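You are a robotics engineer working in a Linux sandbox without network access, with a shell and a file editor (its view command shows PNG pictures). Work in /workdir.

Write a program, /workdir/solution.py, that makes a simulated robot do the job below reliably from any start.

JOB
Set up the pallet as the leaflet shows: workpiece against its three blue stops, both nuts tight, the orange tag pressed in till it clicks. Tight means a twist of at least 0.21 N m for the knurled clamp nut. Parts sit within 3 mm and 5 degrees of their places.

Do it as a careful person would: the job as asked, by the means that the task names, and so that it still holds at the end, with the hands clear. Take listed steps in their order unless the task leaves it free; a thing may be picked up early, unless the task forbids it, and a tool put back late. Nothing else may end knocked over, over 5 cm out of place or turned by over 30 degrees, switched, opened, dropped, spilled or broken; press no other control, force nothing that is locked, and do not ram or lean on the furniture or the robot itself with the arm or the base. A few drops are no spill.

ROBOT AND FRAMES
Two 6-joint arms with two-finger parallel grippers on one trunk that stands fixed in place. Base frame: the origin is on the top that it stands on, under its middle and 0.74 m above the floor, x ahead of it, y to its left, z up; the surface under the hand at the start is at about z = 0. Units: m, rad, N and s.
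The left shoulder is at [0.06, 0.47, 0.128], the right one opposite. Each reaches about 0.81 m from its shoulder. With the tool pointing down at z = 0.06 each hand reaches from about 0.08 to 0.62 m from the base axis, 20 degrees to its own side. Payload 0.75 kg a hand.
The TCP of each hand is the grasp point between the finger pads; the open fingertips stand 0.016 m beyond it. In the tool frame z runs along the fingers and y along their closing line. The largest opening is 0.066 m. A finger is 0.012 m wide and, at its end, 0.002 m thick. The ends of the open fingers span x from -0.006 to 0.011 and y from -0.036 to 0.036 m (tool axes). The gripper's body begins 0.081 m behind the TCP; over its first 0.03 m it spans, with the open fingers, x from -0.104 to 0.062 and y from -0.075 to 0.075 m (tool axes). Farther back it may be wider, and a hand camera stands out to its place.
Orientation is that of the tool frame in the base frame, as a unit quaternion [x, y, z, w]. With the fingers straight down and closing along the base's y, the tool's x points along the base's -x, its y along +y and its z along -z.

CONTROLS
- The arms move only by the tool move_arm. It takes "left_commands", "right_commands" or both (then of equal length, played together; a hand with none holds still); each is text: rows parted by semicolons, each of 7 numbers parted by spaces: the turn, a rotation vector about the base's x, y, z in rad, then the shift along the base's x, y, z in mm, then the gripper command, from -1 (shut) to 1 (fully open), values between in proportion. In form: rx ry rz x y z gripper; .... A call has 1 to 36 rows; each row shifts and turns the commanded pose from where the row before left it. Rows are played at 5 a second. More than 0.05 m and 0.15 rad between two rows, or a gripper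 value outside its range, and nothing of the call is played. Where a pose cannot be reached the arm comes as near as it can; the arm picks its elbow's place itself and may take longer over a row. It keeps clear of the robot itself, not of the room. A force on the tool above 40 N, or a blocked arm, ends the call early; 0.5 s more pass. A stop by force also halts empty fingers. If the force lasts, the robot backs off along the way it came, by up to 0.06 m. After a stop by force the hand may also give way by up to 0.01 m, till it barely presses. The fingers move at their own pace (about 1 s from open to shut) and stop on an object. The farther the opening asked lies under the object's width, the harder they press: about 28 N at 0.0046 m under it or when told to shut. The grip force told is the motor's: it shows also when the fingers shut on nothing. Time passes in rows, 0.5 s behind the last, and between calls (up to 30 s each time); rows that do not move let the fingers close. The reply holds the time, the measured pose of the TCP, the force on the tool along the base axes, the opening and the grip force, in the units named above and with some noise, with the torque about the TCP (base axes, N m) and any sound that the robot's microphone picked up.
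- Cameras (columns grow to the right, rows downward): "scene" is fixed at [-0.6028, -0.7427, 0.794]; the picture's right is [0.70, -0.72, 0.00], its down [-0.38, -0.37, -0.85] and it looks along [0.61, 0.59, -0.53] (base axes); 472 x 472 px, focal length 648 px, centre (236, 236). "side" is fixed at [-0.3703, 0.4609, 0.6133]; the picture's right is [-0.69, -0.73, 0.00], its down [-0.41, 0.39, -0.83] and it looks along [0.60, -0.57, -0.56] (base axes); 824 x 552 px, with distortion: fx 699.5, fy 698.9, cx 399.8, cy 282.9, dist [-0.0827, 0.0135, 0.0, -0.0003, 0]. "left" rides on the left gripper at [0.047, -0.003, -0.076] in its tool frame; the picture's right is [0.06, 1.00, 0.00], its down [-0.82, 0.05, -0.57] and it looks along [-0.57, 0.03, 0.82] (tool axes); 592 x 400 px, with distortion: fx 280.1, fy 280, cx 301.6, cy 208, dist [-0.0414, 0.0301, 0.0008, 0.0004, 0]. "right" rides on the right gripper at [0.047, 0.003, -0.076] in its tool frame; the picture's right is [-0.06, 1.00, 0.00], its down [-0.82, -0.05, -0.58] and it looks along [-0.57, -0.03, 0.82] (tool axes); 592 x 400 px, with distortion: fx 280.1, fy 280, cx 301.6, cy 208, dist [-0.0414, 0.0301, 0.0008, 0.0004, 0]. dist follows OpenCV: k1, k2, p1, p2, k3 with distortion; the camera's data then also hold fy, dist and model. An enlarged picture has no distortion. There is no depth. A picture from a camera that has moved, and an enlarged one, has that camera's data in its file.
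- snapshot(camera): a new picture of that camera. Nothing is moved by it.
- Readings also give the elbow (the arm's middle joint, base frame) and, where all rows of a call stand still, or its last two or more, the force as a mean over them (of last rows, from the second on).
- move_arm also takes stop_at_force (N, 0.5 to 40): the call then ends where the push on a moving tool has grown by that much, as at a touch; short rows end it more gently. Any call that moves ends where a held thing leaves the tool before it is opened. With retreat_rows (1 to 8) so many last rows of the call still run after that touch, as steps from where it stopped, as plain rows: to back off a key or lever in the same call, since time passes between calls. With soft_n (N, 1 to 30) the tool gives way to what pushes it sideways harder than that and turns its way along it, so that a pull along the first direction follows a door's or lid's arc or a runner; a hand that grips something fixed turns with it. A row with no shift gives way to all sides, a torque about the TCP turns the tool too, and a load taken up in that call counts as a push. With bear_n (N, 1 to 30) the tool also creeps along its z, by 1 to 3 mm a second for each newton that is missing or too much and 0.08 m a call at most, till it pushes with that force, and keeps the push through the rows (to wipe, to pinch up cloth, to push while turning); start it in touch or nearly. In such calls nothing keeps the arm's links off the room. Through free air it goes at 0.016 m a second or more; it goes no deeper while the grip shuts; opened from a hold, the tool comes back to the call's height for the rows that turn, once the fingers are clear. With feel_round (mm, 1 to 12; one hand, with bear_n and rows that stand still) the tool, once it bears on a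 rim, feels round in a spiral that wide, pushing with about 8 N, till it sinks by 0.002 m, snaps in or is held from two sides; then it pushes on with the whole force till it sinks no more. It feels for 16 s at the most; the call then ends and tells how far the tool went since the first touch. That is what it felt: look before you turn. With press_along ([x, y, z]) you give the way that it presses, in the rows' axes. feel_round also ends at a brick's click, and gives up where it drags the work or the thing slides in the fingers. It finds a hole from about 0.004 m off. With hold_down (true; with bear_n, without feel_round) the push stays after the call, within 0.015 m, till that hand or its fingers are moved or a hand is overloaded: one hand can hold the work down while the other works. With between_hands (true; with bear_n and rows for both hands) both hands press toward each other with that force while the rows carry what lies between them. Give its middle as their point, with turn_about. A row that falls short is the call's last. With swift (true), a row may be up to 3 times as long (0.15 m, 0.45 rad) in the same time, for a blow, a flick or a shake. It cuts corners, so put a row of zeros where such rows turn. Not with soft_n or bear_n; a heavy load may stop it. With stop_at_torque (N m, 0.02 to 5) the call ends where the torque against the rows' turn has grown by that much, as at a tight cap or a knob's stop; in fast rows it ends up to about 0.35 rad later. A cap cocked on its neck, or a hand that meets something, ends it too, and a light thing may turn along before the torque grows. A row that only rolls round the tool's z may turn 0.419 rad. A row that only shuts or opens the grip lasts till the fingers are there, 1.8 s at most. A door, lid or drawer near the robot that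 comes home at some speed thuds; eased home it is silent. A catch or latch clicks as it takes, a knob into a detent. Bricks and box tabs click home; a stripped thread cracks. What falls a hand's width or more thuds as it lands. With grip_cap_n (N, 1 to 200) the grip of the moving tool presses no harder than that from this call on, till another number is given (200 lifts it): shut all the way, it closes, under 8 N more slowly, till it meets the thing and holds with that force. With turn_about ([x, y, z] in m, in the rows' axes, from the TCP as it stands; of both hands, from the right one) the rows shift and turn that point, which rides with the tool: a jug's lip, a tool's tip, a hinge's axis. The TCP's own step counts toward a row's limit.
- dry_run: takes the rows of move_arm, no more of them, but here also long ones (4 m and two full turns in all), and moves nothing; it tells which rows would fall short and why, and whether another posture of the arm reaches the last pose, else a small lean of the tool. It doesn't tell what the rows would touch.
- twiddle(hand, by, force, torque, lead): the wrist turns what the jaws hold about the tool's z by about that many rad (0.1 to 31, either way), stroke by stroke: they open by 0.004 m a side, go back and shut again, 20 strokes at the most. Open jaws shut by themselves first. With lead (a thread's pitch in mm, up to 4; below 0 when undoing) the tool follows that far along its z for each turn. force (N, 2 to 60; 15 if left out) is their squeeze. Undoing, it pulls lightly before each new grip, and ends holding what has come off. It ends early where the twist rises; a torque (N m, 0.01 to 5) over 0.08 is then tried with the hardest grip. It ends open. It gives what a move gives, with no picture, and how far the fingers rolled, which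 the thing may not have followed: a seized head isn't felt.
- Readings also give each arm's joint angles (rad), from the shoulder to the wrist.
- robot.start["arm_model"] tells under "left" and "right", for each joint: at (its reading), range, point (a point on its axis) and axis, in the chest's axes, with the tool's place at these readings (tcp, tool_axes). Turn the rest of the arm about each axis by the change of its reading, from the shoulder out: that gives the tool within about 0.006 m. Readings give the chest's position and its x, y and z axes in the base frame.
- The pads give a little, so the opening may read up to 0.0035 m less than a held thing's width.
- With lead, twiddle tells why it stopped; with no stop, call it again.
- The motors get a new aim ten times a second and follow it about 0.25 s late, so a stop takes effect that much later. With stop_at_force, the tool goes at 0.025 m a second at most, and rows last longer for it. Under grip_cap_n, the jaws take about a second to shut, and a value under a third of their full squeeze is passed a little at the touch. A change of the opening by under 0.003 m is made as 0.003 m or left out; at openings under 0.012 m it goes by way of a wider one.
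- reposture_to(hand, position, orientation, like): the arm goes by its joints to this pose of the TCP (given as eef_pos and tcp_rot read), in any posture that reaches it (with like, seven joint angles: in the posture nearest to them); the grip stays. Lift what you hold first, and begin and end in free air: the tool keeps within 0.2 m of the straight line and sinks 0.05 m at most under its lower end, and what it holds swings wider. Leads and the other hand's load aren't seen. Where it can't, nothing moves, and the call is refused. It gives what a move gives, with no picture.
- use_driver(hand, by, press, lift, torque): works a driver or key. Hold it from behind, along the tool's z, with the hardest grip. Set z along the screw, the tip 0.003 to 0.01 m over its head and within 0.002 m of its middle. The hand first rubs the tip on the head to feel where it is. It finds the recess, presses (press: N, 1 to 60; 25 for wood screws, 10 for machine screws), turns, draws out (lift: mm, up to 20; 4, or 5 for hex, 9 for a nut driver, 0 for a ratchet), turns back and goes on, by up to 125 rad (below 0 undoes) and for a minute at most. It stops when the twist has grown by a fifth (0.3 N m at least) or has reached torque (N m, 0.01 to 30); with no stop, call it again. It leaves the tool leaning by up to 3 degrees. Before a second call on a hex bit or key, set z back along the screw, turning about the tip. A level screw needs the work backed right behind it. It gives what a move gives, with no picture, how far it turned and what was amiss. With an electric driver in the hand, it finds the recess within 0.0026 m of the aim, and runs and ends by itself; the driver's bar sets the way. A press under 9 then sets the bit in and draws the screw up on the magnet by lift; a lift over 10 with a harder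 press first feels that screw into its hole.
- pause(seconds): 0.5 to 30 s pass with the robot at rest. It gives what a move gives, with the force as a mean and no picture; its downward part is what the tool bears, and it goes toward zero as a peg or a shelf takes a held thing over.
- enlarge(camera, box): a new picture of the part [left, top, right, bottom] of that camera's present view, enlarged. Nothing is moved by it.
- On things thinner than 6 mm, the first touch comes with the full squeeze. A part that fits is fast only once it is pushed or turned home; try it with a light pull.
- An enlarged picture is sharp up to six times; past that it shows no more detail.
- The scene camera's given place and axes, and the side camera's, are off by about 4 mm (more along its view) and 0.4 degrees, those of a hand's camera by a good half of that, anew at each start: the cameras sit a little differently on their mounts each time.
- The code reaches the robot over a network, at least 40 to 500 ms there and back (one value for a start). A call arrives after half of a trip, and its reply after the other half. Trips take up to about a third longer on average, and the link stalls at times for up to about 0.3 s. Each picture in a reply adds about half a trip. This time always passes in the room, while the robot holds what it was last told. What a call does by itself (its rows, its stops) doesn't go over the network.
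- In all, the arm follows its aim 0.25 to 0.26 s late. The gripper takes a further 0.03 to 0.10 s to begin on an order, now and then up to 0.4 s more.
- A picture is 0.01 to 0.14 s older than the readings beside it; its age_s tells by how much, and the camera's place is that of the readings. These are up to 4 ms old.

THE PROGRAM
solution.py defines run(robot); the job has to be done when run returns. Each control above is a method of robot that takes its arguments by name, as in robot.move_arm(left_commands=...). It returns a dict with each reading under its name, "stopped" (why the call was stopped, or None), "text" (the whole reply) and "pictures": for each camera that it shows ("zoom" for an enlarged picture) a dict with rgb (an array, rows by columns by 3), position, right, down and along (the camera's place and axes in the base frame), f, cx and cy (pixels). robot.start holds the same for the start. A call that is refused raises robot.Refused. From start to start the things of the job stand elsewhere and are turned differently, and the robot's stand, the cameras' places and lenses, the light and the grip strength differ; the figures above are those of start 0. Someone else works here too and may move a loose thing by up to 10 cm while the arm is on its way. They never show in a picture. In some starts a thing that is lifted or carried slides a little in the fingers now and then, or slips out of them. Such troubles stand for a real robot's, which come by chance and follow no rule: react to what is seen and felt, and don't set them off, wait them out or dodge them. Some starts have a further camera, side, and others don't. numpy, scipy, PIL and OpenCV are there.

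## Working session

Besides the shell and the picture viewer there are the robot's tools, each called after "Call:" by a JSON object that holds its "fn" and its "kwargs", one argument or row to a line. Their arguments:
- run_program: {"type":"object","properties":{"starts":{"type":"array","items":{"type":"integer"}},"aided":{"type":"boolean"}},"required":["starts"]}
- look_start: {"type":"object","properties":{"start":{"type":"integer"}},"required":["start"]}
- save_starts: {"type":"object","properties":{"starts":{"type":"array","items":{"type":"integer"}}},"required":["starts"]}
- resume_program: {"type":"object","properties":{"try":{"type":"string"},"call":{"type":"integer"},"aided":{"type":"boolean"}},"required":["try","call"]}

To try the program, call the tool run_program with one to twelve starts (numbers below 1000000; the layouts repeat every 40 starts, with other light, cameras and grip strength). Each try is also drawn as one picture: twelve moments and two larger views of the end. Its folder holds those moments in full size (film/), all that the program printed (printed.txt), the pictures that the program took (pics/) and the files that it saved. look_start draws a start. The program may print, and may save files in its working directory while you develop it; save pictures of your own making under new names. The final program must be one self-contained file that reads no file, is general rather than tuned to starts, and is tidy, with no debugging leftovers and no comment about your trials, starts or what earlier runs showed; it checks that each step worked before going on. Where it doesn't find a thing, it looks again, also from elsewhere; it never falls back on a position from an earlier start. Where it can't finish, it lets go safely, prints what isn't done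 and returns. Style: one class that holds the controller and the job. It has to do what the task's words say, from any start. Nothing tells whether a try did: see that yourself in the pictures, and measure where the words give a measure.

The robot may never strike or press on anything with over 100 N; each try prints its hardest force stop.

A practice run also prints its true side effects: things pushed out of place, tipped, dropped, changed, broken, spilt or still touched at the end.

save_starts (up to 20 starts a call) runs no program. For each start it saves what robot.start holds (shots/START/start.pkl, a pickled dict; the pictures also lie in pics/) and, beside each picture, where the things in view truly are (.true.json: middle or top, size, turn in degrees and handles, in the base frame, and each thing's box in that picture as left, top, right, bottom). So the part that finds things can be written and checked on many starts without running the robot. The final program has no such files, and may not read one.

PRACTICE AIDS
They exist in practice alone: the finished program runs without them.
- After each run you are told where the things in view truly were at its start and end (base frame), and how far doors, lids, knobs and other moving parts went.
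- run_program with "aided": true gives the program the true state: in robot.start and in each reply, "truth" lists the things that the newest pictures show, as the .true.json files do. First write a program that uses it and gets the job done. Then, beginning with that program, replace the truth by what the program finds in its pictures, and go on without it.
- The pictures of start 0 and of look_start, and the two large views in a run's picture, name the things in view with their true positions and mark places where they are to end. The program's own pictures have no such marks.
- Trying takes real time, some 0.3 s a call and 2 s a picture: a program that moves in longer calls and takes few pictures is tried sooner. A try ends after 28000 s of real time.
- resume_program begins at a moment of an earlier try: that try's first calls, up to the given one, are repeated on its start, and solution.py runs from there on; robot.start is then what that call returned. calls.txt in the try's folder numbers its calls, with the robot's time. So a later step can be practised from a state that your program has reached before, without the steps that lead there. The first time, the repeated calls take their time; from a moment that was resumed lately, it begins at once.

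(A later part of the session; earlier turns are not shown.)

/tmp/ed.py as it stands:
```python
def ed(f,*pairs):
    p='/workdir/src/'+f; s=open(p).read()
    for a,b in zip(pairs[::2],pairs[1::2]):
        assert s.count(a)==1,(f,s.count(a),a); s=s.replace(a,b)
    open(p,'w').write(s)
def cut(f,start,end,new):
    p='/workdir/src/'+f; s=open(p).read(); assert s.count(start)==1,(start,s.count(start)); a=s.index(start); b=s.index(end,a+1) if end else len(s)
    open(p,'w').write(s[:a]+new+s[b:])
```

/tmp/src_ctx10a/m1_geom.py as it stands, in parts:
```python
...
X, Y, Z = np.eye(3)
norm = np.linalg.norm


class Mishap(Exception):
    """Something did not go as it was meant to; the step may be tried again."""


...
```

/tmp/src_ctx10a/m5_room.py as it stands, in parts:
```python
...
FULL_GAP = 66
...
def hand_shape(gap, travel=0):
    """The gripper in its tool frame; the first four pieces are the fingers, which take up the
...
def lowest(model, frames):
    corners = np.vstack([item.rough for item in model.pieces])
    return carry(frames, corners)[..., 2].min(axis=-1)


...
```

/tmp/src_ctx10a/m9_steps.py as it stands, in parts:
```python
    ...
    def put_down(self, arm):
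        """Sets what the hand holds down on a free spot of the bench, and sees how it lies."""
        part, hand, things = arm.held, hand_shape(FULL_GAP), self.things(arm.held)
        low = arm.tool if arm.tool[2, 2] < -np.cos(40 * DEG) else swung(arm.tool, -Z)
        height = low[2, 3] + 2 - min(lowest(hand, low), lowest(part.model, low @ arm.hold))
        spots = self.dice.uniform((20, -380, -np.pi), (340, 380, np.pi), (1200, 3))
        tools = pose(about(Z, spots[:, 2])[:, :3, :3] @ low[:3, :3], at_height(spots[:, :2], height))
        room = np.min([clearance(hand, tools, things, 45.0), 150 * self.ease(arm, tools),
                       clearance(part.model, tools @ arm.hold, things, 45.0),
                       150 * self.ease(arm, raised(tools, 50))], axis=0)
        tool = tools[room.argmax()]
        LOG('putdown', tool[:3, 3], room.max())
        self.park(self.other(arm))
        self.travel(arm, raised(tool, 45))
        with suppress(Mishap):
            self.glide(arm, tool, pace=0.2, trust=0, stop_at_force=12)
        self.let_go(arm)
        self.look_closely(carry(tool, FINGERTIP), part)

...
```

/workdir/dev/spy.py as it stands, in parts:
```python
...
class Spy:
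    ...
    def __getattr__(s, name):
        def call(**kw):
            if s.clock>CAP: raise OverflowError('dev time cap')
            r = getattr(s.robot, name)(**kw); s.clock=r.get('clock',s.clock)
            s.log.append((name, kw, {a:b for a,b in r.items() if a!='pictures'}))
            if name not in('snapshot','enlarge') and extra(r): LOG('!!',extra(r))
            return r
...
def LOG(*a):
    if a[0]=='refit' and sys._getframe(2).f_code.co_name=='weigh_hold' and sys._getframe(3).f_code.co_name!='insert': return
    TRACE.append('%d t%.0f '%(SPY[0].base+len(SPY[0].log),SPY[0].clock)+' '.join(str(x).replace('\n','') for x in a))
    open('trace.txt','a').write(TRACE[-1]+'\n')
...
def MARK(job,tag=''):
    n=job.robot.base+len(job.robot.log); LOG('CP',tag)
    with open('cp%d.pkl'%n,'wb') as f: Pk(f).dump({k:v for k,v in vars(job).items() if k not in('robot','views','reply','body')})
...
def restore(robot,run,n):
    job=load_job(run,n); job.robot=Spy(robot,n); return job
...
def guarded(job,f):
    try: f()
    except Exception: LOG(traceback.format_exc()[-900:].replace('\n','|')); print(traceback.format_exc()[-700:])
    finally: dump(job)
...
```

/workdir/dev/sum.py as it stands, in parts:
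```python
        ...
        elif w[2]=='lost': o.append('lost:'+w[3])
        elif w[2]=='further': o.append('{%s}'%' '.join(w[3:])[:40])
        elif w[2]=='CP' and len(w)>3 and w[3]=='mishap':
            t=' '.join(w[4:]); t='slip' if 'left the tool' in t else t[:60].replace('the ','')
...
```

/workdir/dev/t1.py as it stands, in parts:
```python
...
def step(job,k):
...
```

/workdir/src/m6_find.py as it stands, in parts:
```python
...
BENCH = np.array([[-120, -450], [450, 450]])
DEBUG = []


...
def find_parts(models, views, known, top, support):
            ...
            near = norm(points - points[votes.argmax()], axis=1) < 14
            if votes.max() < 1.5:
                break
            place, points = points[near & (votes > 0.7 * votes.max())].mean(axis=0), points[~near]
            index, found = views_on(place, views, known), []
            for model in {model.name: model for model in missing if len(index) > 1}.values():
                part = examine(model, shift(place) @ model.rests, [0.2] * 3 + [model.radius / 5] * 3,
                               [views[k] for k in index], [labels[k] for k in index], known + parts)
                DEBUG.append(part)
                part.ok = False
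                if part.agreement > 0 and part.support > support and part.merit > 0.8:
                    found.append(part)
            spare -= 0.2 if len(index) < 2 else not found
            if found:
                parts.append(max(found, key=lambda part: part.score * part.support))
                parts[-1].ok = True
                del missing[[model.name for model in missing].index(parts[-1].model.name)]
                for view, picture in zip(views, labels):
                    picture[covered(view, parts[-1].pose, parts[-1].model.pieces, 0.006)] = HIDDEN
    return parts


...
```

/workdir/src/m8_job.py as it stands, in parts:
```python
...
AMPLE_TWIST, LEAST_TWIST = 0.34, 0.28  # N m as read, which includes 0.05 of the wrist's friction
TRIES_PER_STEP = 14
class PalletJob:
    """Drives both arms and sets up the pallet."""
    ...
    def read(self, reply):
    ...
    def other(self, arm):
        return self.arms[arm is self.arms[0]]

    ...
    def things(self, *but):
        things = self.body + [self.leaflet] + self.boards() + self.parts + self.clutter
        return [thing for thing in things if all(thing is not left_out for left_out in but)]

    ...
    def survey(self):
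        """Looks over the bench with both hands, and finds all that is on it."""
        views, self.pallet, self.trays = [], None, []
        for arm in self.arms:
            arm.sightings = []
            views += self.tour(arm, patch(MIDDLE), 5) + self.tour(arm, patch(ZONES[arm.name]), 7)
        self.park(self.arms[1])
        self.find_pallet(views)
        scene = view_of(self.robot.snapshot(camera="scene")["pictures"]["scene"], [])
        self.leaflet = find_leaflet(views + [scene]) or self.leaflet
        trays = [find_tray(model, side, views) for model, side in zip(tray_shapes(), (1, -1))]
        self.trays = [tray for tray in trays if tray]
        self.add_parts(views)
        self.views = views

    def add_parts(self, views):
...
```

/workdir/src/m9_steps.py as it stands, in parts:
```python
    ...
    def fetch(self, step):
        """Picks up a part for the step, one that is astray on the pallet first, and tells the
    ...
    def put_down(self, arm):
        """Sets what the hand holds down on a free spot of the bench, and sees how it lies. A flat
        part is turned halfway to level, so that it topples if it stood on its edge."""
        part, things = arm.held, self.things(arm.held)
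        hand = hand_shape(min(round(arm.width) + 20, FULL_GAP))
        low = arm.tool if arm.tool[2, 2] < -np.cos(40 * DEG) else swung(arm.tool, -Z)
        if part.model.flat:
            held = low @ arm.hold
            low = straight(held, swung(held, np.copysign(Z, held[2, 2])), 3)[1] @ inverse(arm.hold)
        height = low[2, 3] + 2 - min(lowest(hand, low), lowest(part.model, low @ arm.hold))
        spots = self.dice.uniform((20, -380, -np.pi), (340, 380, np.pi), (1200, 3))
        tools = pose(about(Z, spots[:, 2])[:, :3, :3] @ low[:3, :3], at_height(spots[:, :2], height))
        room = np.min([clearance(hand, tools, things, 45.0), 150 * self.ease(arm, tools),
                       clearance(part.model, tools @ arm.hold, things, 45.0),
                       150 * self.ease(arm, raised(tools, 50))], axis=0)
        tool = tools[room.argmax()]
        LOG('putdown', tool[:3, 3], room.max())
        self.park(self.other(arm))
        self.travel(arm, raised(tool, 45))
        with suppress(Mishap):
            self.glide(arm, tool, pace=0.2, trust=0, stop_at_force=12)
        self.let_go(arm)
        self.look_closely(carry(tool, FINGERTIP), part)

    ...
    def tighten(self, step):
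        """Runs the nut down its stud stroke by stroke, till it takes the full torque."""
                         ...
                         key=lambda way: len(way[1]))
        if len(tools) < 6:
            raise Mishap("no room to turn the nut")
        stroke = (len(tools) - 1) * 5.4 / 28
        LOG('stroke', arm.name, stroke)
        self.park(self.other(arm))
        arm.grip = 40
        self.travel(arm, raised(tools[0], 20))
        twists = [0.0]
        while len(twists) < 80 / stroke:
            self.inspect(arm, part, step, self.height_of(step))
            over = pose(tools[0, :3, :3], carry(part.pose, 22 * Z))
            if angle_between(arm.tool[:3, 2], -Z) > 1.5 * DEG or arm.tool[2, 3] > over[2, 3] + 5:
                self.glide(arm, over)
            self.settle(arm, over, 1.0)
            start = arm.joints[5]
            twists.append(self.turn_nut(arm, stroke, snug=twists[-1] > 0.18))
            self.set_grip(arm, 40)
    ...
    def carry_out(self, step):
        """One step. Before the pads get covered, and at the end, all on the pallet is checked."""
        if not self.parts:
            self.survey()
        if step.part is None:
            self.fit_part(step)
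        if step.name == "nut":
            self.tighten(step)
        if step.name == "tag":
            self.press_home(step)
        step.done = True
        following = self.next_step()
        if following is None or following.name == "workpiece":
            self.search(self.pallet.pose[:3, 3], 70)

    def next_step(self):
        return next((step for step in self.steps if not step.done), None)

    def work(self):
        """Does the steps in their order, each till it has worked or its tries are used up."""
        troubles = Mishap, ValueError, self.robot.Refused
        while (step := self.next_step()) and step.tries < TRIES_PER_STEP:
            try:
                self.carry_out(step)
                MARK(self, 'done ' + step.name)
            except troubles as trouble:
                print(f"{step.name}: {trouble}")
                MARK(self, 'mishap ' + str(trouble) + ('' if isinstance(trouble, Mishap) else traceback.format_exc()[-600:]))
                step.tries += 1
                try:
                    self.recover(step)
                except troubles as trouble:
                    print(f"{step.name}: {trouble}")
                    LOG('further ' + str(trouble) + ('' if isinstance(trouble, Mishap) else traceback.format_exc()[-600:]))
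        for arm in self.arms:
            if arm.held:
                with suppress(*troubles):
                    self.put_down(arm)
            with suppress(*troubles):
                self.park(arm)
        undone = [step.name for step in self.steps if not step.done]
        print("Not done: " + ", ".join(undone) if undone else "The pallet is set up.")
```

Call:
{"fn": "run_program", "kwargs": {
  "starts": [1,2,5,7,8,76]
}}

```text
start 1: the program ran to its end; ended at 368 s after 175 calls; force stops 0; side effects: none; picture: runs/044_start1/film.png
truly, at the start (base frame, m): grid pallet middle [0.145, -0.04, 0.047], turned -90.0 degrees; rest pad middle [0.14, 0.254, 0.013], turned 175.0 degrees; rest pad middle [0.106, 0.175, 0.022], turned -90.0 degrees; rest pad middle [0.106, 0.129, 0.022], turned -90.0 degrees; stop pin middle [0.278, 0.215, 0.022], turned 4.0 degrees; stop pin middle [0.203, 0.097, 0.022], turned 154.0 degrees; stop pin middle [0.198, 0.129, 0.031], turned -90.0 degrees; heel post middle [0.237, 0.287, 0.009], turned -179.0 degrees; heel post middle [0.244, 0.175, 0.038], turned -90.0 degrees; datum ball middle [0.152, 0.221, 0.031], turned -90.0 degrees; datum ball middle [0.152, 0.175, 0.031], turned -90.0 degrees; aluminium workpiece middle [0.246, -0.303, 0.025], turned -104.0 degrees; strap clamp middle [0.155, -0.26, 0.019], turned -104.0 degrees; thick washer middle [0.096, -0.212, 0.023], turned -104.0 degrees; strap clamp middle [0.146, -0.298, 0.019], turned -104.0 degrees; thick washer middle [0.071, -0.313, 0.023], turned -104.0 degrees
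truly, at the end (base frame, m): grid pallet middle [0.145, -0.04, 0.047], turned -90.0 degrees; rest pad middle [0.14, 0.254, 0.013], turned 175.0 degrees; rest pad middle [0.106, 0.175, 0.022], turned -90.0 degrees; rest pad middle [0.106, 0.129, 0.022], turned -90.0 degrees; stop pin middle [0.278, 0.215, 0.022], turned 4.0 degrees; stop pin middle [0.203, 0.097, 0.022], turned 154.0 degrees; stop pin middle [0.198, 0.129, 0.031], turned -90.0 degrees; heel post middle [0.237, 0.287, 0.009], turned -179.0 degrees; heel post middle [0.244, 0.175, 0.038], turned -90.0 degrees; datum ball middle [0.152, 0.221, 0.031], turned -90.0 degrees; datum ball middle [0.152, 0.175, 0.031], turned -90.0 degrees; aluminium workpiece middle [0.246, -0.303, 0.025], turned -104.0 degrees; strap clamp middle [0.3, -0.109, 0.006], turned -5.0 degrees; thick washer middle [0.096, -0.212, 0.023], turned -104.0 degrees; strap clamp middle [0.146, -0.298, 0.019], turned -104.0 degrees; thick washer middle [0.071, -0.313, 0.023], turned -104.0 degrees

start 2: the program ran to its end; ended at 347 s after 166 calls; force stops 0; side effects: none; picture: runs/044_start2/film.png
truly, at the start (base frame, m): grid pallet middle [0.145, -0.04, 0.047], turned -90.0 degrees; rest pad middle [0.122, 0.253, 0.013], turned -2.0 degrees; rest pad middle [0.106, 0.175, 0.022], turned -90.0 degrees; rest pad middle [0.106, 0.129, 0.022], turned -90.0 degrees; stop pin middle [0.198, 0.221, 0.031], turned -90.0 degrees; stop pin middle [0.245, 0.072, 0.008], turned -180.0 degrees; stop pin middle [0.198, 0.129, 0.031], turned -90.0 degrees; heel post middle [0.31, 0.226, 0.009], turned -91.0 degrees; heel post middle [0.244, 0.175, 0.038], turned -90.0 degrees; datum ball middle [0.152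, 0.221, 0.031], turned -90.0 degrees; datum ball middle [0.152, 0.175, 0.031], turned -90.0 degrees; aluminium workpiece middle [0.266, -0.267, 0.025], turned -97.0 degrees; strap clamp middle [0.17, -0.235, 0.019], turned -97.0 degrees; thick washer middle [0.106, -0.195, 0.023], turned -97.0 degrees; strap clamp middle [0.196, -0.323, 0.019], turned -1.0 degrees; thick washer middle [0.093, -0.299, 0.023], turned -97.0 degrees
truly, at the end (base frame, m): grid pallet middle [0.145, -0.04, 0.047], turned -90.0 degrees; rest pad middle [0.122, 0.253, 0.013], turned -2.0 degrees; rest pad middle [0.106, 0.175, 0.022], turned -90.0 degrees; rest pad middle [0.106, 0.129, 0.022], turned -90.0 degrees; stop pin middle [0.198, 0.221, 0.031], turned -90.0 degrees; stop pin middle [0.245, 0.072, 0.008], turned -180.0 degrees; stop pin middle [0.198, 0.129, 0.031], turned -90.0 degrees; heel post middle [0.31, 0.226, 0.009], turned -91.0 degrees; heel post middle [0.244, 0.175, 0.038], turned -90.0 degrees; datum ball middle [0.152, 0.221, 0.031], turned -90.0 degrees; datum ball middle [0.152, 0.175, 0.031], turned -90.0 degrees; aluminium workpiece middle [0.266, -0.266, 0.025], turned -97.0 degrees; strap clamp middle [0.17, -0.235, 0.019], turned -97.0 degrees; thick washer middle [0.106, -0.195, 0.023], turned -97.0 degrees; strap clamp middle [0.299, -0.069, 0.006], turned 7.0 degrees; thick washer middle [0.093, -0.299, 0.023], turned -97.0 degrees

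start 5: the program ran to its end; ended at 1191 s after 556 calls; force stops 0; side effects: none; picture: runs/044_start5/film.png
truly, at the start (base frame, m): grid pallet middle [0.145, -0.04, 0.047], turned -90.0 degrees; rest pad middle [0.089, 0.255, 0.013], turned 17.0 degrees; rest pad middle [0.052, 0.145, 0.01], turned 86.0 degrees; rest pad middle [0.106, 0.129, 0.022], turned -90.0 degrees; stop pin middle [0.278, 0.185, 0.022], turned 138.0 degrees; stop pin middle [0.198, 0.175, 0.031], turned -90.0 degrees; stop pin middle [0.072, 0.106, 0.022], turned -99.0 degrees; heel post middle [0.308, 0.227, 0.009], turned 84.0 degrees; heel post middle [0.244, 0.175, 0.038], turned -90.0 degrees; datum ball middle [0.113, 0.097, 0.022], turned -2.0 degrees; datum ball middle [0.211, 0.091, 0.008], turned -121.0 degrees; aluminium workpiece middle [0.19, -0.265, 0.025], turned -92.0 degrees; strap clamp middle [0.091, -0.242, 0.019], turned -92.0 degrees; thick washer middle [0.023, -0.208, 0.023], turned -92.0 degrees; strap clamp middle [0.09, -0.282, 0.019], turned -92.0 degrees; thick washer middle [0.02, -0.312, 0.023], turned -92.0 degrees
truly, at the end (base frame, m): grid pallet middle [0.145, -0.04, 0.047], turned -90.0 degrees; rest pad middle [0.089, 0.255, 0.013], turned 17.0 degrees; rest pad middle [0.052, 0.145, 0.01], turned 86.0 degrees; rest pad middle [0.106, 0.129, 0.022], turned -90.0 degrees; stop pin middle [0.278, 0.185, 0.022], turned 138.0 degrees; stop pin middle [0.198, 0.175, 0.031], turned -90.0 degrees; stop pin middle [0.072, 0.106, 0.022], turned -99.0 degrees; heel post middle [0.308, 0.227, 0.009], turned 84.0 degrees; heel post middle [0.244, 0.175, 0.038], turned -90.0 degrees; datum ball middle [0.113, 0.097,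 0.022], turned -2.0 degrees; datum ball middle [0.211, 0.091, 0.008], turned -121.0 degrees; aluminium workpiece middle [0.187, -0.265, 0.025], turned -92.0 degrees; strap clamp middle [0.237, -0.228, 0.006], turned -2.0 degrees; thick washer middle [0.02, -0.208, 0.023], turned -92.0 degrees; strap clamp middle [0.087, -0.282, 0.019], turned -92.0 degrees; thick washer middle [0.017, -0.312, 0.023], turned -91.0 degrees

start 7: the program ran to its end; ended at 300 s after 156 calls; force stops 0; side effects: none; picture: runs/044_start7/film.png
truly, at the start (base frame, m): grid pallet middle [0.145, -0.04, 0.047], turned -90.0 degrees; rest pad middle [0.03, 0.224, 0.013], turned -10.0 degrees; rest pad middle [0.027, 0.118, 0.013], turned 84.0 degrees; rest pad middle [0.106, 0.129, 0.022], turned -90.0 degrees; stop pin middle [0.146, 0.271, 0.008], turned -3.0 degrees; stop pin middle [0.198, 0.175, 0.031], turned -90.0 degrees; stop pin middle [0.198, 0.129, 0.031], turned -90.0 degrees; heel post middle [0.244, 0.221, 0.038], turned -90.0 degrees; heel post middle [0.244, 0.175, 0.038], turned -90.0 degrees; datum ball middle [0.277, 0.101, 0.022], turned -102.0 degrees; datum ball middle [0.152, 0.175, 0.031], turned -90.0 degrees; aluminium workpiece middle [0.263, -0.282, 0.025], turned -102.0 degrees; strap clamp middle [0.171, -0.241, 0.019], turned -102.0 degrees; thick washer middle [0.11, -0.195, 0.023], turned -102.0 degrees; strap clamp middle [0.162, -0.28, 0.019], turned -102.0 degrees; thick washer middle [0.088, -0.297, 0.023], turned -102.0 degrees
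truly, at the end (base frame, m): grid pallet middle [0.145, -0.04, 0.047], turned -90.0 degrees; rest pad middle [0.03, 0.224, 0.013], turned -10.0 degrees; rest pad middle [0.027, 0.118, 0.013], turned 84.0 degrees; rest pad middle [0.106, 0.129, 0.022], turned -90.0 degrees; stop pin middle [0.146, 0.271, 0.008], turned -3.0 degrees; stop pin middle [0.198, 0.175, 0.031], turned -90.0 degrees; stop pin middle [0.198, 0.129, 0.031], turned -90.0 degrees; heel post middle [0.244, 0.221, 0.038], turned -90.0 degrees; heel post middle [0.244, 0.175, 0.038], turned -90.0 degrees; datum ball middle [0.277, 0.101, 0.022], turned -102.0 degrees; datum ball middle [0.152, 0.175, 0.031], turned -90.0 degrees; aluminium workpiece middle [0.263, -0.282, 0.025], turned -102.0 degrees; strap clamp middle [0.297, -0.128, 0.006], turned -5.0 degrees; thick washer middle [0.11, -0.195, 0.023], turned -102.0 degrees; strap clamp middle [0.162, -0.28, 0.019], turned -102.0 degrees; thick washer middle [0.088, -0.297, 0.023], turned -102.0 degrees

start 8: the program ran to its end; ended at 343 s after 166 calls; force stops 0; side effects: none; picture: runs/044_start8/film.png
truly, at the start (base frame, m): grid pallet middle [0.145, -0.04, 0.047], turned -90.0 degrees; rest pad middle [0.077, 0.293, 0.013], turned 105.0 degrees; rest pad middle [0.106, 0.175, 0.022], turned -90.0 degrees; rest pad middle [0.108, 0.084, 0.01], turned -4.0 degrees; stop pin middle [0.28, 0.221, 0.022], turned -112.0 degrees; stop pin middle [0.198, 0.175, 0.031], turned -90.0 degrees; stop pin middle [0.072, 0.14, 0.022], turned -24.0 degrees; heel post middle [0.244, 0.221, 0.038], turned -90.0 degrees; heel post middle [0.244, 0.175, 0.038], turned -90.0 degrees; datum ball middle [0.152,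 0.221, 0.031], turned -90.0 degrees; datum ball middle [0.152, 0.175, 0.031], turned -90.0 degrees; aluminium workpiece middle [0.271, -0.27, 0.025], turned -96.0 degrees; strap clamp middle [0.175, -0.239, 0.019], turned -96.0 degrees; thick washer middle [0.109, -0.2, 0.023], turned -96.0 degrees; strap clamp middle [0.17, -0.279, 0.019], turned -96.0 degrees; thick washer middle [0.098, -0.303, 0.023], turned -96.0 degrees
truly, at the end (base frame, m): grid pallet middle [0.145, -0.04, 0.047], turned -90.0 degrees; rest pad middle [0.077, 0.293, 0.013], turned 105.0 degrees; rest pad middle [0.106, 0.175, 0.022], turned -90.0 degrees; rest pad middle [0.108, 0.084, 0.01], turned -4.0 degrees; stop pin middle [0.28, 0.221, 0.022], turned -112.0 degrees; stop pin middle [0.198, 0.175, 0.031], turned -90.0 degrees; stop pin middle [0.072, 0.14, 0.022], turned -24.0 degrees; heel post middle [0.244, 0.221, 0.038], turned -90.0 degrees; heel post middle [0.244, 0.175, 0.038], turned -90.0 degrees; datum ball middle [0.152, 0.221, 0.031], turned -90.0 degrees; datum ball middle [0.152, 0.175, 0.031], turned -90.0 degrees; aluminium workpiece middle [0.27, -0.27, 0.025], turned -96.0 degrees; strap clamp middle [0.295, -0.063, 0.006], turned -3.0 degrees; thick washer middle [0.109, -0.2, 0.023], turned -96.0 degrees; strap clamp middle [0.17, -0.279, 0.019], turned -96.0 degrees; thick washer middle [0.098, -0.303, 0.023], turned -96.0 degrees

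start 76: the program ran to its end; ended at 938 s after 381 calls; force stops 0; side effects: none; picture: runs/044_start76/film.png
truly, at the start (base frame, m): grid pallet middle [0.145, -0.04, 0.047], turned -90.0 degrees; rest pad middle [0.106, 0.221, 0.022], turned -90.0 degrees; rest pad middle [0.106, 0.175, 0.022], turned -90.0 degrees; rest pad middle [0.107, 0.087, 0.01], turned 1.0 degrees; stop pin middle [0.156, 0.252, 0.022], turned -23.0 degrees; stop pin middle [0.198, 0.175, 0.031], turned -90.0 degrees; stop pin middle [0.198, 0.129, 0.031], turned -90.0 degrees; heel post middle [0.277, 0.109, 0.03], turned -150.0 degrees; heel post middle [0.244, 0.175, 0.038], turned -90.0 degrees; datum ball middle [0.071, 0.15, 0.022], turned -20.0 degrees; datum ball middle [0.152, 0.175, 0.031], turned -90.0 degrees; aluminium workpiece middle [0.191, -0.25, 0.025], turned -85.0 degrees; strap clamp middle [0.091, -0.24, 0.019], turned -85.0 degrees; thick washer middle [0.019, -0.215, 0.023], turned -85.0 degrees; strap clamp middle [0.094, -0.28, 0.019], turned -85.0 degrees; thick washer middle [0.029, -0.318, 0.023], turned -85.0 degrees
truly, at the end (base frame, m): grid pallet middle [0.145, -0.04, 0.047], turned -90.0 degrees; rest pad middle [0.106, 0.221, 0.022], turned -90.0 degrees; rest pad middle [0.106, 0.175, 0.022], turned -90.0 degrees; rest pad middle [0.107, 0.087, 0.01], turned 1.0 degrees; stop pin middle [0.156, 0.252, 0.022], turned -23.0 degrees; stop pin middle [0.198, 0.175, 0.031], turned -90.0 degrees; stop pin middle [0.198, 0.129, 0.031], turned -90.0 degrees; heel post middle [0.277, 0.109, 0.03], turned -150.0 degrees; heel post middle [0.244, 0.175, 0.038], turned -90.0 degrees; datum ball middle [0.071, 0.15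, 0.022], turned -20.0 degrees; datum ball middle [0.152, 0.175, 0.031], turned -90.0 degrees; aluminium workpiece middle [0.191, -0.25, 0.025], turned -85.0 degrees; strap clamp middle [0.332, -0.343, 0.006], turned 160.0 degrees; thick washer middle [0.019, -0.215, 0.023], turned -85.0 degrees; strap clamp middle [0.095, -0.28, 0.019], turned -85.0 degrees; thick washer middle [0.029, -0.318, 0.023], turned -85.0 degrees
```

```bash
cd /workdir; for s in 1 2 7 8; do echo "== $s"; awk '$1>60' runs/044_start$s/trace.txt | grep -E "DROP|found|mishap|putdown|NOTF|done|Trace" | sed -E 's/ +/ /g; s/\[ /[/g; s/([0-9]\.[0-9]{2})[0-9]+/\1/g' | cut -c1-90 | head -14; done
```

```text
== 1
62 t122 CP done strap
62 t122 DROP strap [57.32 -160.84 60.24] -2.29
80 t169 found strap [30.52 -155.67 6. ] [0. 0. 1.] 0.9 0.9
89 t182 CP done strap
89 t182 DROP strap [22.52 -187.53 52.13] 4.94
107 t231 found strap [18.28 -174.11 6.01] [0. -0. 1.] 0.86 0.92
110 t240 CP mishap the strap is not where it was
125 t271 found strap [-6.47 -218.75 6. ] [0. -0. 1.] 0.86 0.92
136 t288 CP done strap
136 t288 DROP strap [31.95 -172.85 51.07] 6.10
153 t329 found strap [42.95 -161.27 6. ] [-0. 0. 1.] 0.78 0.82
163 t342 CP done strap
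163 t342 putdown [299.78 -95.32 20.6 ] 30.68
175 t368 found strap [299.22 -108.09 6. ] [-0. -0. 1.] 0.75 0.93
== 2
62 t121 CP done strap
62 t121 DROP strap [21.74 -225.08 46.78] 10.42
79 t160 found strap [31.91 -223.1 6.01] [0. -0. 1.] 0.87 0.93
91 t181 CP done strap
91 t181 DROP strap [22.76 -236.85 51.02] 5.55
109 t226 found strap [32.1 -242.82 6. ] [0. -0. 1.] 0.75 0.9
119 t239 CP done strap
119 t239 DROP strap [277.4 -366.54 57.65] -0.59
137 t286 found strap [273.9 -359.03 15.07] [-0.02 -0.23 0.97] 0.8 0.92
145 t303 found strap [274.26 -358.72 14.68] [-0.01 -0.22 0.98] 0.79 0.96
154 t320 CP done strap
154 t320 putdown [291.59 -73.06 23.99] 26.95
166 t347 found strap [292.93 -68.93 6.01] [-0. 0. 1.] 0.72 0.99
== 7
62 t117 CP done strap
62 t117 DROP strap [325.78 -195.54 56.03] 0.70
79 t156 found strap [314.98 -186.81 6. ] [0. -0. 1.] 0.83 0.92
88 t167 CP done strap
88 t167 DROP strap [39.95 -168.43 55.8 ] 0.99
105 t204 found strap [54.51 -185.56 6. ] [0. -0. 1.] 0.85 0.9
117 t220 CP done strap
117 t220 DROP strap [20.39 -154.75 56.44] 0.83
134 t258 found strap [36.33 -173.14 6.01] [-0. 0. 1.] 0.91 0.93
144 t277 CP done strap
144 t277 putdown [302.62 -104.27 21.06] 29.11
156 t300 found strap [301.46 -127.34 6.01] [0. 0. 1.] 0.73 0.96
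== 8
62 t122 CP done strap
62 t122 DROP strap [27.66 -249.81 51.34] 6.17
79 t162 found strap [40.9 -244.16 6.01] [-0. 0. 1.] 0.8 0.91
90 t178 CP done strap
90 t178 DROP strap [257.48 -407.37 48.39] 7.96
108 t224 found strap [247.83 -409.1 6. ] [-0. -0. 1.] 0.85 0.91
117 t241 CP done strap
117 t241 DROP strap [314.15 -253.24 61.71] -3.99
135 t288 found strap [334.91 -292.38 12.11] [0.14 -0.07 0.99] 0.67 0.87
143 t301 found strap [336.34 -292.55 13.23] [0.18 -0.02 0.98] 0.79 0.95
154 t316 CP done strap
154 t316 putdown [293.3 -61.94 24. ] 20.43
166 t342 found strap [293.11 -66.14 6.01] [-0. -0. 1.] 0.76 0.95
```

```bash
cd /workdir && for s in 5 76; do echo "== $s"; awk '$1>60' runs/044_start$s/trace.txt | grep -E "DROP|found|mishap|putdown|NOTF|done|Trace|grip|refit" | sed -E 's/ +/ /g; s/\[ /[/g; s/([0-9]\.[0-9]{2})[0-9]+/\1/g' | cut -c1-90 | head -42; done
```

```text
== 5
61 t118 CP done strap
61 t118 DROP strap [311.78 -324.33 46.77] 9.88
78 t159 found strap [301.58 -330.73 11.23] [-0.94 0.35 -0.04] 0.83 0.95
86 t177 found strap [301.53 -330.77 11.09] [0.94 -0.35 0. ] 0.89 0.94
89 t186 refit strap 0.79 0.87 177 [0. 0.01 0.22 0.48 1.1 0.03]
91 t188 refit strap 0.79 0.92 175 [-0.03 -0.04 0.03 0.23 0.25 -1.46]
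93 t191 grip right strap 14.0 11.79 26.74
94 t193 putdown [334.27 -276.41 26.67] 27.95
106 t220 found strap [332.07 -261.16 11.1 ] [0.13 0.99 0.01] 0.84 0.93
109 t226 refit strap 0.94 0.94 175 [-0. 0.03 -0.06 -0.15 -0.21 -0.5 ]
111 t228 refit strap 0.92 0.9 173 [-0. 0.02 -0.01 -0.03 0.13 -0.04]
114 t232 grip right strap 12.0 11.79 24.21
115 t234 putdown [301.31 -266.37 26.94] 23.69
127 t263 found strap [301.49 -250.47 11.13] [-0.09 -1. 0.01] 0.87 0.97
130 t273 refit strap 0.88 0.75 177 [0. 0.01 -0.12 -0.31 -0.19 -0.04]
132 t275 refit strap 0.89 0.72 175 [0. 0.02 -0. -0. -0.08 -0.34]
134 t278 grip right strap 12.0 11.79 25.21
135 t280 putdown [324.17 -311.54 26.42] 32.22
147 t306 found strap [313.23 -295.46 11.18] [0.9 -0.44 -0.02] 0.74 0.91
150 t312 refit strap 0.98 0.88 175 [-0.03 0. 0.11 -0.14 -0.32 -0.48]
152 t314 refit strap 0.98 0.89 172 [-0.03 -0. 0.02 0.09 -0.17 -0.23]
154 t317 grip right strap 12.0 11.79 23.30
155 t319 putdown [288.09 -359.4 27.12] 28.27
167 t345 found strap [271.22 -358.67 11.35] [-0.98 -0.19 0.02] 0.82 0.92
170 t351 refit strap 0.99 0.79 169 [0.01 -0. 0.15 -0.09 -0.11 -0.45]
172 t353 refit strap 0.98 0.79 164 [0.01 -0. 0.02 -0.11 -0.03 -0.27]
175 t358 grip right strap 12.0 11.79 25.34
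176 t360 putdown [294.61 -379.84 26.48] 32.90
188 t383 found strap [276.96 -385.41 11.19] [-0.98 -0.22 0.01] 0.81 0.94
188 t383 CP mishap can't get hold of a strap
193 t396 refit strap 0.92 0.92 186 [0.01 0. 0.02 -0.03 -0.05 -0.34]
195 t398 refit strap 1.0 0.96 184 [0.01 0. -0.01 -0.02 -0.3 -0.11]
198 t402 grip right strap 12.0 11.79 25.52
199 t404 putdown [313.65 -312.57 25.8 ] 39.07
211 t429 found strap [298.37 -308.34 11.15] [1. 0.06 0.01] 0.82 0.92
215 t441 refit strap 0.97 0.7 177 [0.01 0.01 0.13 0.04 0.16 -0.18]
217 t444 refit strap 0.98 0.72 175 [0.02 0.01 0. -0.16 -0.16 -0.28]
223 t452 grip right strap 12.0 11.79 28.0
224 t454 putdown [308.45 -291.8 26.27] 24.07
236 t485 found strap [296.42 -282.05 11.15] [0.65 -0.76 -0.01] 0.84 0.94
239 t494 refit strap 0.97 0.91 158 [-0.01 0.02 0.07 -0.13 -0.38 -0.29]
241 t496 refit strap 0.97 0.84 150 [-0.01 0.01 0.02 -0.03 -0.09 -0.03]
== 76
62 t138 CP done strap
62 t138 DROP strap [271.84 -256.96 55.59] 1.76
80 t192 found strap [277.11 -268.55 11.15] [0.86 -0.5 -0.01] 0.95 0.92
88 t213 found strap [277.21 -268.55 11.21] [0.86 -0.5 0.03] 0.91 0.96
91 t221 refit strap 0.66 0.96 230 [0.04 0.07 -0.21 0.42 0.2 -0.43]
93 t224 refit strap 0.98 0.93 230 [0.04 0.11 0.04 -0.23 -0.18 0.21]
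95 t228 grip right strap 12.0 11.79 25.06
96 t230 putdown [319.52 -376.55 25.85] 34.26
108 t263 found strap [307.44 -371.97 11.05] [0.97 -0.23 -0. ] 0.81 0.97
111 t274 refit strap 0.93 0.88 180 [-0. 0. 0.07 0.19 0.57 -0.01]
113 t277 refit strap 0.93 0.87 179 [-0.01 -0. -0.01 -0.23 0.19 0.44]
120 t289 grip right strap 12.0 11.79 27.34
121 t291 putdown [321.9 -283.74 26.05] 29.21
133 t323 found strap [309.53 -270.48 11.05] [-0.56 0.83 -0. ] 0.85 0.91
136 t332 refit strap 0.91 0.96 179 [0. 0. -0.03 0.36 0.32 0.01]
138 t335 refit strap 0.91 0.96 178 [0. 0. 0.02 0.14 0.24 0.17]
140 t339 grip right strap 12.0 11.79 28.0
141 t341 putdown [309.91 -231.99 25.86] 30.83
153 t374 found strap [302.72 -214.53 11.04] [0.3 -0.95 -0. ] 0.91 0.92
156 t382 refit strap 0.88 0.96 179 [-0. 0. 0.07 -0.51 -0.56 0.19]
158 t385 refit strap 0.9 0.93 178 [0. 0. 0. -0.39 0.31 0.14]
162 t392 grip right strap 12.0 11.79 28.0
163 t394 putdown [324.01 -345.5 25.9 ] 32.87
175 t426 found strap [307.47 -342.21 11.05] [-0.98 0.21 -0.01] 0.81 0.95
178 t436 refit strap 0.79 0.96 188 [0. 0. -0.04 -0.07 -0.79 0.13]
180 t439 refit strap 0.85 0.96 189 [0. -0. 0. -0.15 -0.05 -0.15]
183 t445 grip right strap 12.0 11.79 25.79
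184 t447 putdown [332.45 -265.78 25.54] 32.50
196 t479 found strap [338.2 -251.04 11.21] [-0.57 -0.82 -0. ] 0.79 0.92
196 t479 CP mishap can't get hold of a strap
201 t493 refit strap 0.97 0.92 183 [0. 0.01 -0.11 -0.2 0.21 -0.07]
203 t496 refit strap 0.99 0.93 182 [0.04 -0.01 0.01 0.02 0.05 -0.29]
206 t502 grip right strap 12.0 11.79 27.28
207 t504 putdown [286.49 -188.62 25.84] 25.76
219 t537 found strap [291.59 -170.18 11.06] [0.13 -0.99 0.01] 0.78 0.92
222 t548 refit strap 0.9 0.89 178 [0.05 0.01 0.07 0.99 0.26 0.38]
224 t551 refit strap 0.89 0.9 178 [0.05 0.02 -0.05 -0.24 -0.03 0.56]
226 t555 grip right strap 12.0 11.79 27.67
227 t558 putdown [331.04 -371.4 26.02] 34.00
239 t589 found strap [314.29 -372.66 11.09] [-0.97 -0.25 0.01] 0.8 0.95
242 t597 refit strap 0.97 0.96 187 [-0. -0. -0.07 0.13 -0.52 0.08]
244 t600 refit strap 0.97 0.94 185 [-0. -0.01 0.01 -0.07 -0.05 -0.08]
```

```bash
cd /workdir && cat > /tmp/e.py <<'E'
exec(open('dev/ed.py').read())
ed('m9_steps.py','part is turned halfway to level, so that it topples if it stood on its edge.','part is turned most of the way to level, so that it topples if it stood on its edge.',
'held[2, 2])), 3)[1] @','held[2, 2])), 4)[2] @')
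E
python3 /tmp/e.py; cat > /tmp/t.py <<'E'
def run(robot):
    run,n=min([('044_start5',188,383),('044_start76',196,479)],key=lambda r:abs(r[2]-robot.start['clock']))[:2]
    job=restore(robot,run,n); job.read(robot.start); st=job.next_step()
    def f():
        arm=job.fetch(st); MARK(job,'done strap'); job.put_down(arm)
    guarded(job,f); print('\n'.join(l[:100] for l in TRACE if 'found' in l or 'putd' in l or 'CP' in l))
E
dev/mk.sh dev/spy.py /tmp/t.py; sed -n '189,190p' runs/044_start5/calls.txt | cut -c1-80; sed -n '187,188p' runs/044_start5/calls.txt | cut -c1-80
```

```text
189 385.6 s pause
190 388.2 s move_arm
187 382.9 s move_arm
188 383.1 s snapshot
```

Call:
{"fn": "resume_program", "kwargs": {
  "try": "044_start5",
  "call": 188
}}

```text
start 5: the program ran to its end; ended at 529 s after 66 calls; force stops 0; side effects: none; picture: runs/045_start5/film.png
truly, at the start (base frame, m): grid pallet middle [0.145, -0.04, 0.047], turned -90.0 degrees; rest pad middle [0.089, 0.255, 0.013], turned 17.0 degrees; rest pad middle [0.052, 0.145, 0.01], turned 86.0 degrees; rest pad middle [0.106, 0.129, 0.022], turned -90.0 degrees; stop pin middle [0.278, 0.185, 0.022], turned 138.0 degrees; stop pin middle [0.198, 0.175, 0.031], turned -90.0 degrees; stop pin middle [0.072, 0.106, 0.022], turned -99.0 degrees; heel post middle [0.308, 0.227, 0.009], turned 84.0 degrees; heel post middle [0.244, 0.175, 0.038], turned -90.0 degrees; datum ball middle [0.113, 0.097, 0.022], turned -2.0 degrees; datum ball middle [0.211, 0.091, 0.008], turned -121.0 degrees; aluminium workpiece middle [0.19, -0.265, 0.025], turned -92.0 degrees; strap clamp middle [0.091, -0.242, 0.019], turned -92.0 degrees; thick washer middle [0.023, -0.208, 0.023],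 turned -92.0 degrees; strap clamp middle [0.09, -0.282, 0.019], turned -92.0 degrees; thick washer middle [0.02, -0.312, 0.023], turned -92.0 degrees
truly, at the end (base frame, m): grid pallet middle [0.145, -0.04, 0.047], turned -90.0 degrees; rest pad middle [0.089, 0.255, 0.013], turned 17.0 degrees; rest pad middle [0.052, 0.145, 0.01], turned 86.0 degrees; rest pad middle [0.106, 0.129, 0.022], turned -90.0 degrees; stop pin middle [0.278, 0.185, 0.022], turned 138.0 degrees; stop pin middle [0.198, 0.175, 0.031], turned -90.0 degrees; stop pin middle [0.072, 0.106, 0.022], turned -99.0 degrees; heel post middle [0.308, 0.227, 0.009], turned 84.0 degrees; heel post middle [0.244, 0.175, 0.038], turned -90.0 degrees; datum ball middle [0.113, 0.097, 0.022], turned -2.0 degrees; datum ball middle [0.211, 0.091, 0.008], turned -121.0 degrees; aluminium workpiece middle [0.19, -0.265, 0.025], turned -92.0 degrees; strap clamp middle [0.253, -0.305, 0.011], turned 79.0 degrees; thick washer middle [0.023, -0.208, 0.023], turned -92.0 degrees; strap clamp middle [0.09, -0.282, 0.019], turned -92.0 degrees; thick washer middle [0.02, -0.312, 0.023], turned -92.0 degrees
Traceback (most recent call last):
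  File "solution.py", line 2145, in guarded
    try: f()
         ~^^
  File "solution.py", line 2170, in f
    arm=job.fetch(st); MARK(job,'done strap'); job.put_down(arm)
  File "solution.py", line 1785, in fetch
    self.grip(arm, choice.part, choice.grasp, choice.width, 40 if makeshift else 5)
    ~~~~~~~~~^^^^^^^^^^^^^^^^^^^^^^^^^^^^^^^^^^^^^^^^^^^^^^^^^^^^^^^^^^^^^^^^^^^^^^
  File "solution.py", line 1716, in grip
    raise Mishap(f"the {part.model.name} is not where it was")
<run_path>.Mishap: the strap is not where it was

196 t399 putdown [ 285.39 -327.87   34.2 ] 22.651865741406738
208 t426 found strap [ 268.84 -322.14   11.04] [-0.86  0.51  0.  ] 0.85 0.89
217 t447 putdown [ 280.81 -300.63   30.92] 20.68098955626479
229 t474 found strap [ 262.17 -284.33   11.15] [ 0.94 -0.33  0.01] 0.83 0.94
239 t490 putdown [ 269.06 -317.41   30.23] 21.799459531232856
251 t520 found strap [ 250.62 -303.73   12.13] [ 0.96 -0.23  0.18] 0.63 0.82
```

```bash
cd /workdir && cat > /tmp/e.py <<'E'
exec(open('dev/ed.py').read())
ed('m9_steps.py','part is turned most of the way to level,','part is turned halfway to level,',
'held[2, 2])), 4)[2] @','held[2, 2])), 3)[1] @',
'''        part, things = arm.held, self.things(arm.held)
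        hand = hand_shape(min(round(arm.width) + 20, FULL_GAP))
''','''        part, hand, things = arm.held, hand_shape(FULL_GAP), self.things(arm.held)
''',
'''        height = low[2, 3] + 2 - min(lowest(hand, low), lowest(part.model, low @ arm.hold))
''','''        height = low[2, 3] - min(lowest(hand_shape(round(arm.gap)), low) - 1,
                                 lowest(part.model, low @ arm.hold) + 2)
''')
E
python3 /tmp/e.py; dev/mk.sh dev/spy.py /tmp/t.py
```

```text
(no output)
```

Call:
{"fn": "resume_program", "kwargs": {
  "try": "044_start5",
  "call": 188
}}

```text
start 5: the program ran to its end; ended at 467 s after 42 calls; force stops 0; side effects: none; picture: runs/046_start5/film.png
truly, at the start (base frame, m): grid pallet middle [0.145, -0.04, 0.047], turned -90.0 degrees; rest pad middle [0.089, 0.255, 0.013], turned 17.0 degrees; rest pad middle [0.052, 0.145, 0.01], turned 86.0 degrees; rest pad middle [0.106, 0.129, 0.022], turned -90.0 degrees; stop pin middle [0.278, 0.185, 0.022], turned 138.0 degrees; stop pin middle [0.198, 0.175, 0.031], turned -90.0 degrees; stop pin middle [0.072, 0.106, 0.022], turned -99.0 degrees; heel post middle [0.308, 0.227, 0.009], turned 84.0 degrees; heel post middle [0.244, 0.175, 0.038], turned -90.0 degrees; datum ball middle [0.113, 0.097, 0.022], turned -2.0 degrees; datum ball middle [0.211, 0.091, 0.008], turned -121.0 degrees; aluminium workpiece middle [0.19, -0.265, 0.025], turned -92.0 degrees; strap clamp middle [0.091, -0.242, 0.019], turned -92.0 degrees; thick washer middle [0.023, -0.208, 0.023], turned -92.0 degrees; strap clamp middle [0.09, -0.282, 0.019], turned -92.0 degrees; thick washer middle [0.02, -0.312, 0.023], turned -92.0 degrees
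truly, at the end (base frame, m): grid pallet middle [0.145, -0.04, 0.047], turned -90.0 degrees; rest pad middle [0.089, 0.255, 0.013], turned 17.0 degrees; rest pad middle [0.052, 0.145, 0.01], turned 86.0 degrees; rest pad middle [0.106, 0.129, 0.022], turned -90.0 degrees; stop pin middle [0.278, 0.185, 0.022], turned 138.0 degrees; stop pin middle [0.198, 0.175, 0.031], turned -90.0 degrees; stop pin middle [0.072, 0.106, 0.022], turned -99.0 degrees; heel post middle [0.308, 0.227, 0.009], turned 84.0 degrees; heel post middle [0.244, 0.175, 0.038], turned -90.0 degrees; datum ball middle [0.113, 0.097, 0.022], turned -2.0 degrees; datum ball middle [0.211, 0.091, 0.008], turned -121.0 degrees; aluminium workpiece middle [0.19, -0.265, 0.025], turned -92.0 degrees; strap clamp middle [0.357, -0.394, 0.006], turned -139.0 degrees; thick washer middle [0.023, -0.208, 0.023], turned -92.0 degrees; strap clamp middle [0.09, -0.282, 0.019], turned -92.0 degrees; thick washer middle [0.02, -0.312, 0.023], turned -92.0 degrees
197 t400 putdown [ 318.18 -296.43   18.69] 27.340422933669572
209 t427 found strap [ 317.19 -295.12    6.  ] [0. 0. 1.] 0.82 0.92
218 t440 CP done strap
218 t440 putdown [ 337.55 -376.49   18.3 ] 45.0
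230 t467 found strap [ 353.66 -393.59    6.01] [ 0. -0.  1.] 0.64 0.97
```

```bash
cd /workdir && cat > /tmp/e.py <<'E'
exec(open('dev/ed.py').read())
ed('m1_geom.py','''norm = np.linalg.norm


class Mishap(Exception):
    """Something did not go as it was meant to; the step may be tried again."""
''','''norm = np.linalg.norm
Mishap = RuntimeError  # something did not go as it was meant to; the step may be tried again
''')
ed('m6_find.py','DEBUG = []\n','','                DEBUG.append(part)\n                part.ok = False\n','','                parts[-1].ok = True\n','')
ed('m8_job.py','        self.views = views\n','')
ed('m9_steps.py','''        if step.name == "nut":
            self.tighten(step)
''','''        if step.name == "nut":
            for nut in [other for other in self.steps[::-1] if other.name == "nut" and other.part]:
                self.tighten(nut)
''','''        """One step. Before the pads get covered, and at the end, all on the pallet is checked."""
''','''        """One step. The first nut is tried again after the second, which may have eased it.
        Before the pads get covered, and at the end, all on the pallet is checked."""
''','''        twists = [0.0]
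''','''        twists = [LEAST_TWIST * step.done]
''')
cut('m9_steps.py','    def work(self):',None,'''    def attempt(self, action, *arguments):
        """Tells whether the action ran to its end, and prints why not."""
        try:
            action(*arguments)
        except Exception as trouble:
            print(f"{action.__name__.replace('_', ' ')}: {trouble}")
            LOG('trouble', action.__name__, trouble, '' if type(trouble) is Mishap else traceback.format_exc()[-600:])
            return False
        return True

    def work(self):
        """Does the steps in their order, each till it has worked or its tries are used up."""
        while (step := self.next_step()) and step.tries < TRIES_PER_STEP:
            if not self.attempt(self.carry_out, step):
                step.tries += 1
                MARK(self, 'mishap')
                self.attempt(self.recover, step)
            MARK(self, 'done ' + step.name if step.done else 'recovered')
        for arm in self.arms:
            if arm.held:
                self.attempt(self.put_down, arm)
            self.attempt(self.park, arm)
        undone = [step.name for step in self.steps if not step.done]
        print("Not done: " + ", ".join(undone) if undone else "The pallet is set up.")
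''')
s=open('dev/spy.py').read().replace("raise OverflowError('dev time cap')","raise KeyboardInterrupt('dev time cap')").replace("    except Exception: LOG(traceback","    except BaseException: LOG(traceback"); open('dev/spy.py','w').write(s)
s=open('dev/sum.py').read()
s=s.replace("""        elif w[2]=='further': o.append('{%s}'%' '.join(w[3:])[:40])
        elif w[2]=='CP' and len(w)>3 and w[3]=='mishap':""","""        elif w[2]=='trouble' and w[3]!='carry_out': o+=['{%s}'%' '.join(w[3:])[:50]]*('slipped' not in l)
        elif w[2]=='trouble':""")
open('dev/sum.py','w').write(s)
open('dev/final.py','w').write('''import ast,glob
s=''.join(open(f).read() for f in sorted(glob.glob('/workdir/src/m*.py')))+'\\n\\ndef run(robot):\\n    PalletJob(robot).work()\\n'
drop=set()
for n in ast.walk(ast.parse(s)):
    if isinstance(n,ast.Expr) and isinstance(n.value,ast.Call) and getattr(n.value.func,'id','') in('LOG','MARK'): drop|=set(range(n.lineno,n.end_lineno+1))
s=''.join(l for k,l in enumerate(s.splitlines(True),1) if k not in drop); ast.parse(s)
assert 'LOG' not in s and 'MARK' not in s and 'traceback' not in s
open('/workdir/solution.py','w').write(s)
print(len(s.splitlines()),'lines')
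for k,l in enumerate(s.splitlines(),1):
    if len(l)>100: print(k,len(l),l.strip())
''')
E
python3 /tmp/e.py; python3 dev/final.py; python3 -m pyflakes solution.py 2>&1 | head
```

```text
2067 lines
663 104 return climb(lambda tries: match(model, tries, views, labels)[0], guesses, spread, rounds, crowd)[0]
676 102 fields.append(gaussian_filter(runs / (abs(runs) + 0.025 ** 2) * (view.labels != HIDDEN), 1.5))
808 102 found = Record(model=model, pose=view.pose @ shift(position[:, 0]) @ turn(rotation[:, 0]))
862 101 return shape("leaflet", [easel], [mark(TABLE, strip, 0) for strip in strips], 10.0, colour=METAL)
954 101 rays = np.c_[(pixels - view.centre) / view.focal, np.ones(len(pixels))] @ view.pose[:3, :3].T
955 101 depth = (dice.uniform(*heights, len(rays)) - view.pose[2, 3]) / np.minimum(rays[:, 2], -1e-3)
961 101 points = points[distance_to(thing.model.pieces, carry(inverse(thing.pose), points)) > margin]
1014 107 pieces = pieces[1:] * (not model.flat) + [face for face in model.marks if face.colour != TABLE]
1033 101 part = Record(model=model, pose=seek(model, guess, spread * free / 3, views, labels, 4, 100))
1071 101 part = examine(model, shift(place) @ model.rests, [0.2] * 3 + [model.radius / 5] * 3,
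1087 101 fit(views, [part], [(part, part.pose, stiffness([0.05] * 3 + [4] * 3))], things, (8, 5, 3, 2, 2))
1288 103 self.send(arm, list(arm.command @ about(Z, np.r_[angles[1:], angle, angle])), 0.418, **options)
1302 103 detour = self.dice.normal((0, -drawn_in, drawn_in - 0.25, 0, 0.1, 0), 0.15) * (attempt > 3)
1304 106 timing = shares if attempt < 30 else np.clip(2 * shares - self.dice.integers(2, size=6), 0, 1)
1314 103 ends = [norm(tools[:, :3, 3] - tools[k, :3, 3], axis=1) / 5 + room[k] for k in (0, -1)]
1315 104 if room[-1] > -1 and np.all(room > np.minimum(np.minimum(*ends), 18 - attempt / 7) - 3):
1369 105 worth = ((abs(across) < 0.95) & (down > -0.66) & (down < np.where(abs(across) < 0.2, 0.2, -0.26))
1402 101 fits = part.support > max(0.35 if part.model.colour == METAL else 0.45, 0.1 - part.agreement)
1432 101 found = [(view, seen.pose) for view in views if (seen := pallet_in(view, self.pallet_model))]
1484 101 amiss = len(showing) > 1 and agreement(part, showing, [v.labels for v in showing]) < -0.2
1488 102 if doubted and doubted.model.name in self.missing() and traced(doubted, views, self.things()):
1528 105 hand, as_read = gripping_hand(width), forward(arm.plain, joints_for(arm.links, tools[index]))
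1545 107 return np.mean([self.rate(arm, self.pallet.pose @ shift(offset) @ tools, widths, part, spare=spare)
1560 101 DETOUR_COST + 2 * angle_between(grasps.poses[:, :3, 2], -Z))
1576 101 cost[norm(links[0][:, None] - links[1][:, :, None], axis=-1).min(axis=(1, 2)) < 130] = np.inf
1579 113 self.things(giver.held), 30.0).min() > 25 for arm, grasp in zip(arms, grasps)):
1615 110 width=model.grasps.widths[k], cost=taking[k] + placing[arm.name][k],
1642 108 tools = raised(tools, np.maximum(lowest(model, part.pose) + 1.5 - lowest(hand_shape(20), tools), 0))
1661 105 costs = self.rate_places(arm, step, raised(places, 1.5) @ inverse(arm.hold), arm.width, arm.held)
1678 107 room = self.free_room(arm, tool[None], gripping_hand(width), self.surroundings(arm, part), 12.0)[0]
1696 103 part.pose = seek(part.model, part.pose, np.repeat([0.05, 6], 3), [view], [view.labels])
1728 104 swings = pivot @ about(Y, sorted(np.arange(-90, 91, 10) * DEG, key=abs)) @ inverse(pivot) @ hold
1732 103 found = seek(part.model, arm.tool @ swings, np.repeat([0.03, 4], 3), [view], [view.labels])
1797 101 tools = pose(about(Z, spots[:, 2])[:, :3, :3] @ low[:3, :3], at_height(spots[:, :2], height))
1876 101 loose = [1e-3, 1e-3, 0.05, 2, 2, 0.3] if part.model.flat else [0.01, 0.01, 1e-3, 0.1, 0.1, 3]
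1922 105 free = np.min([self.free_room(arm, raised(tools, -lower), hand_shape(40), self.things(part), 5.0)
1925 103 return max(np.split(tools[free], np.nonzero(np.diff(np.nonzero(free)[0]) > 1)[0] + 1), key=len)
1949 102 part.pose = raised(part.pose, -min(THREAD_LEAD * turned_by, max(self.height_of(step), 0)))
python3.13: No module named pyflakes
```

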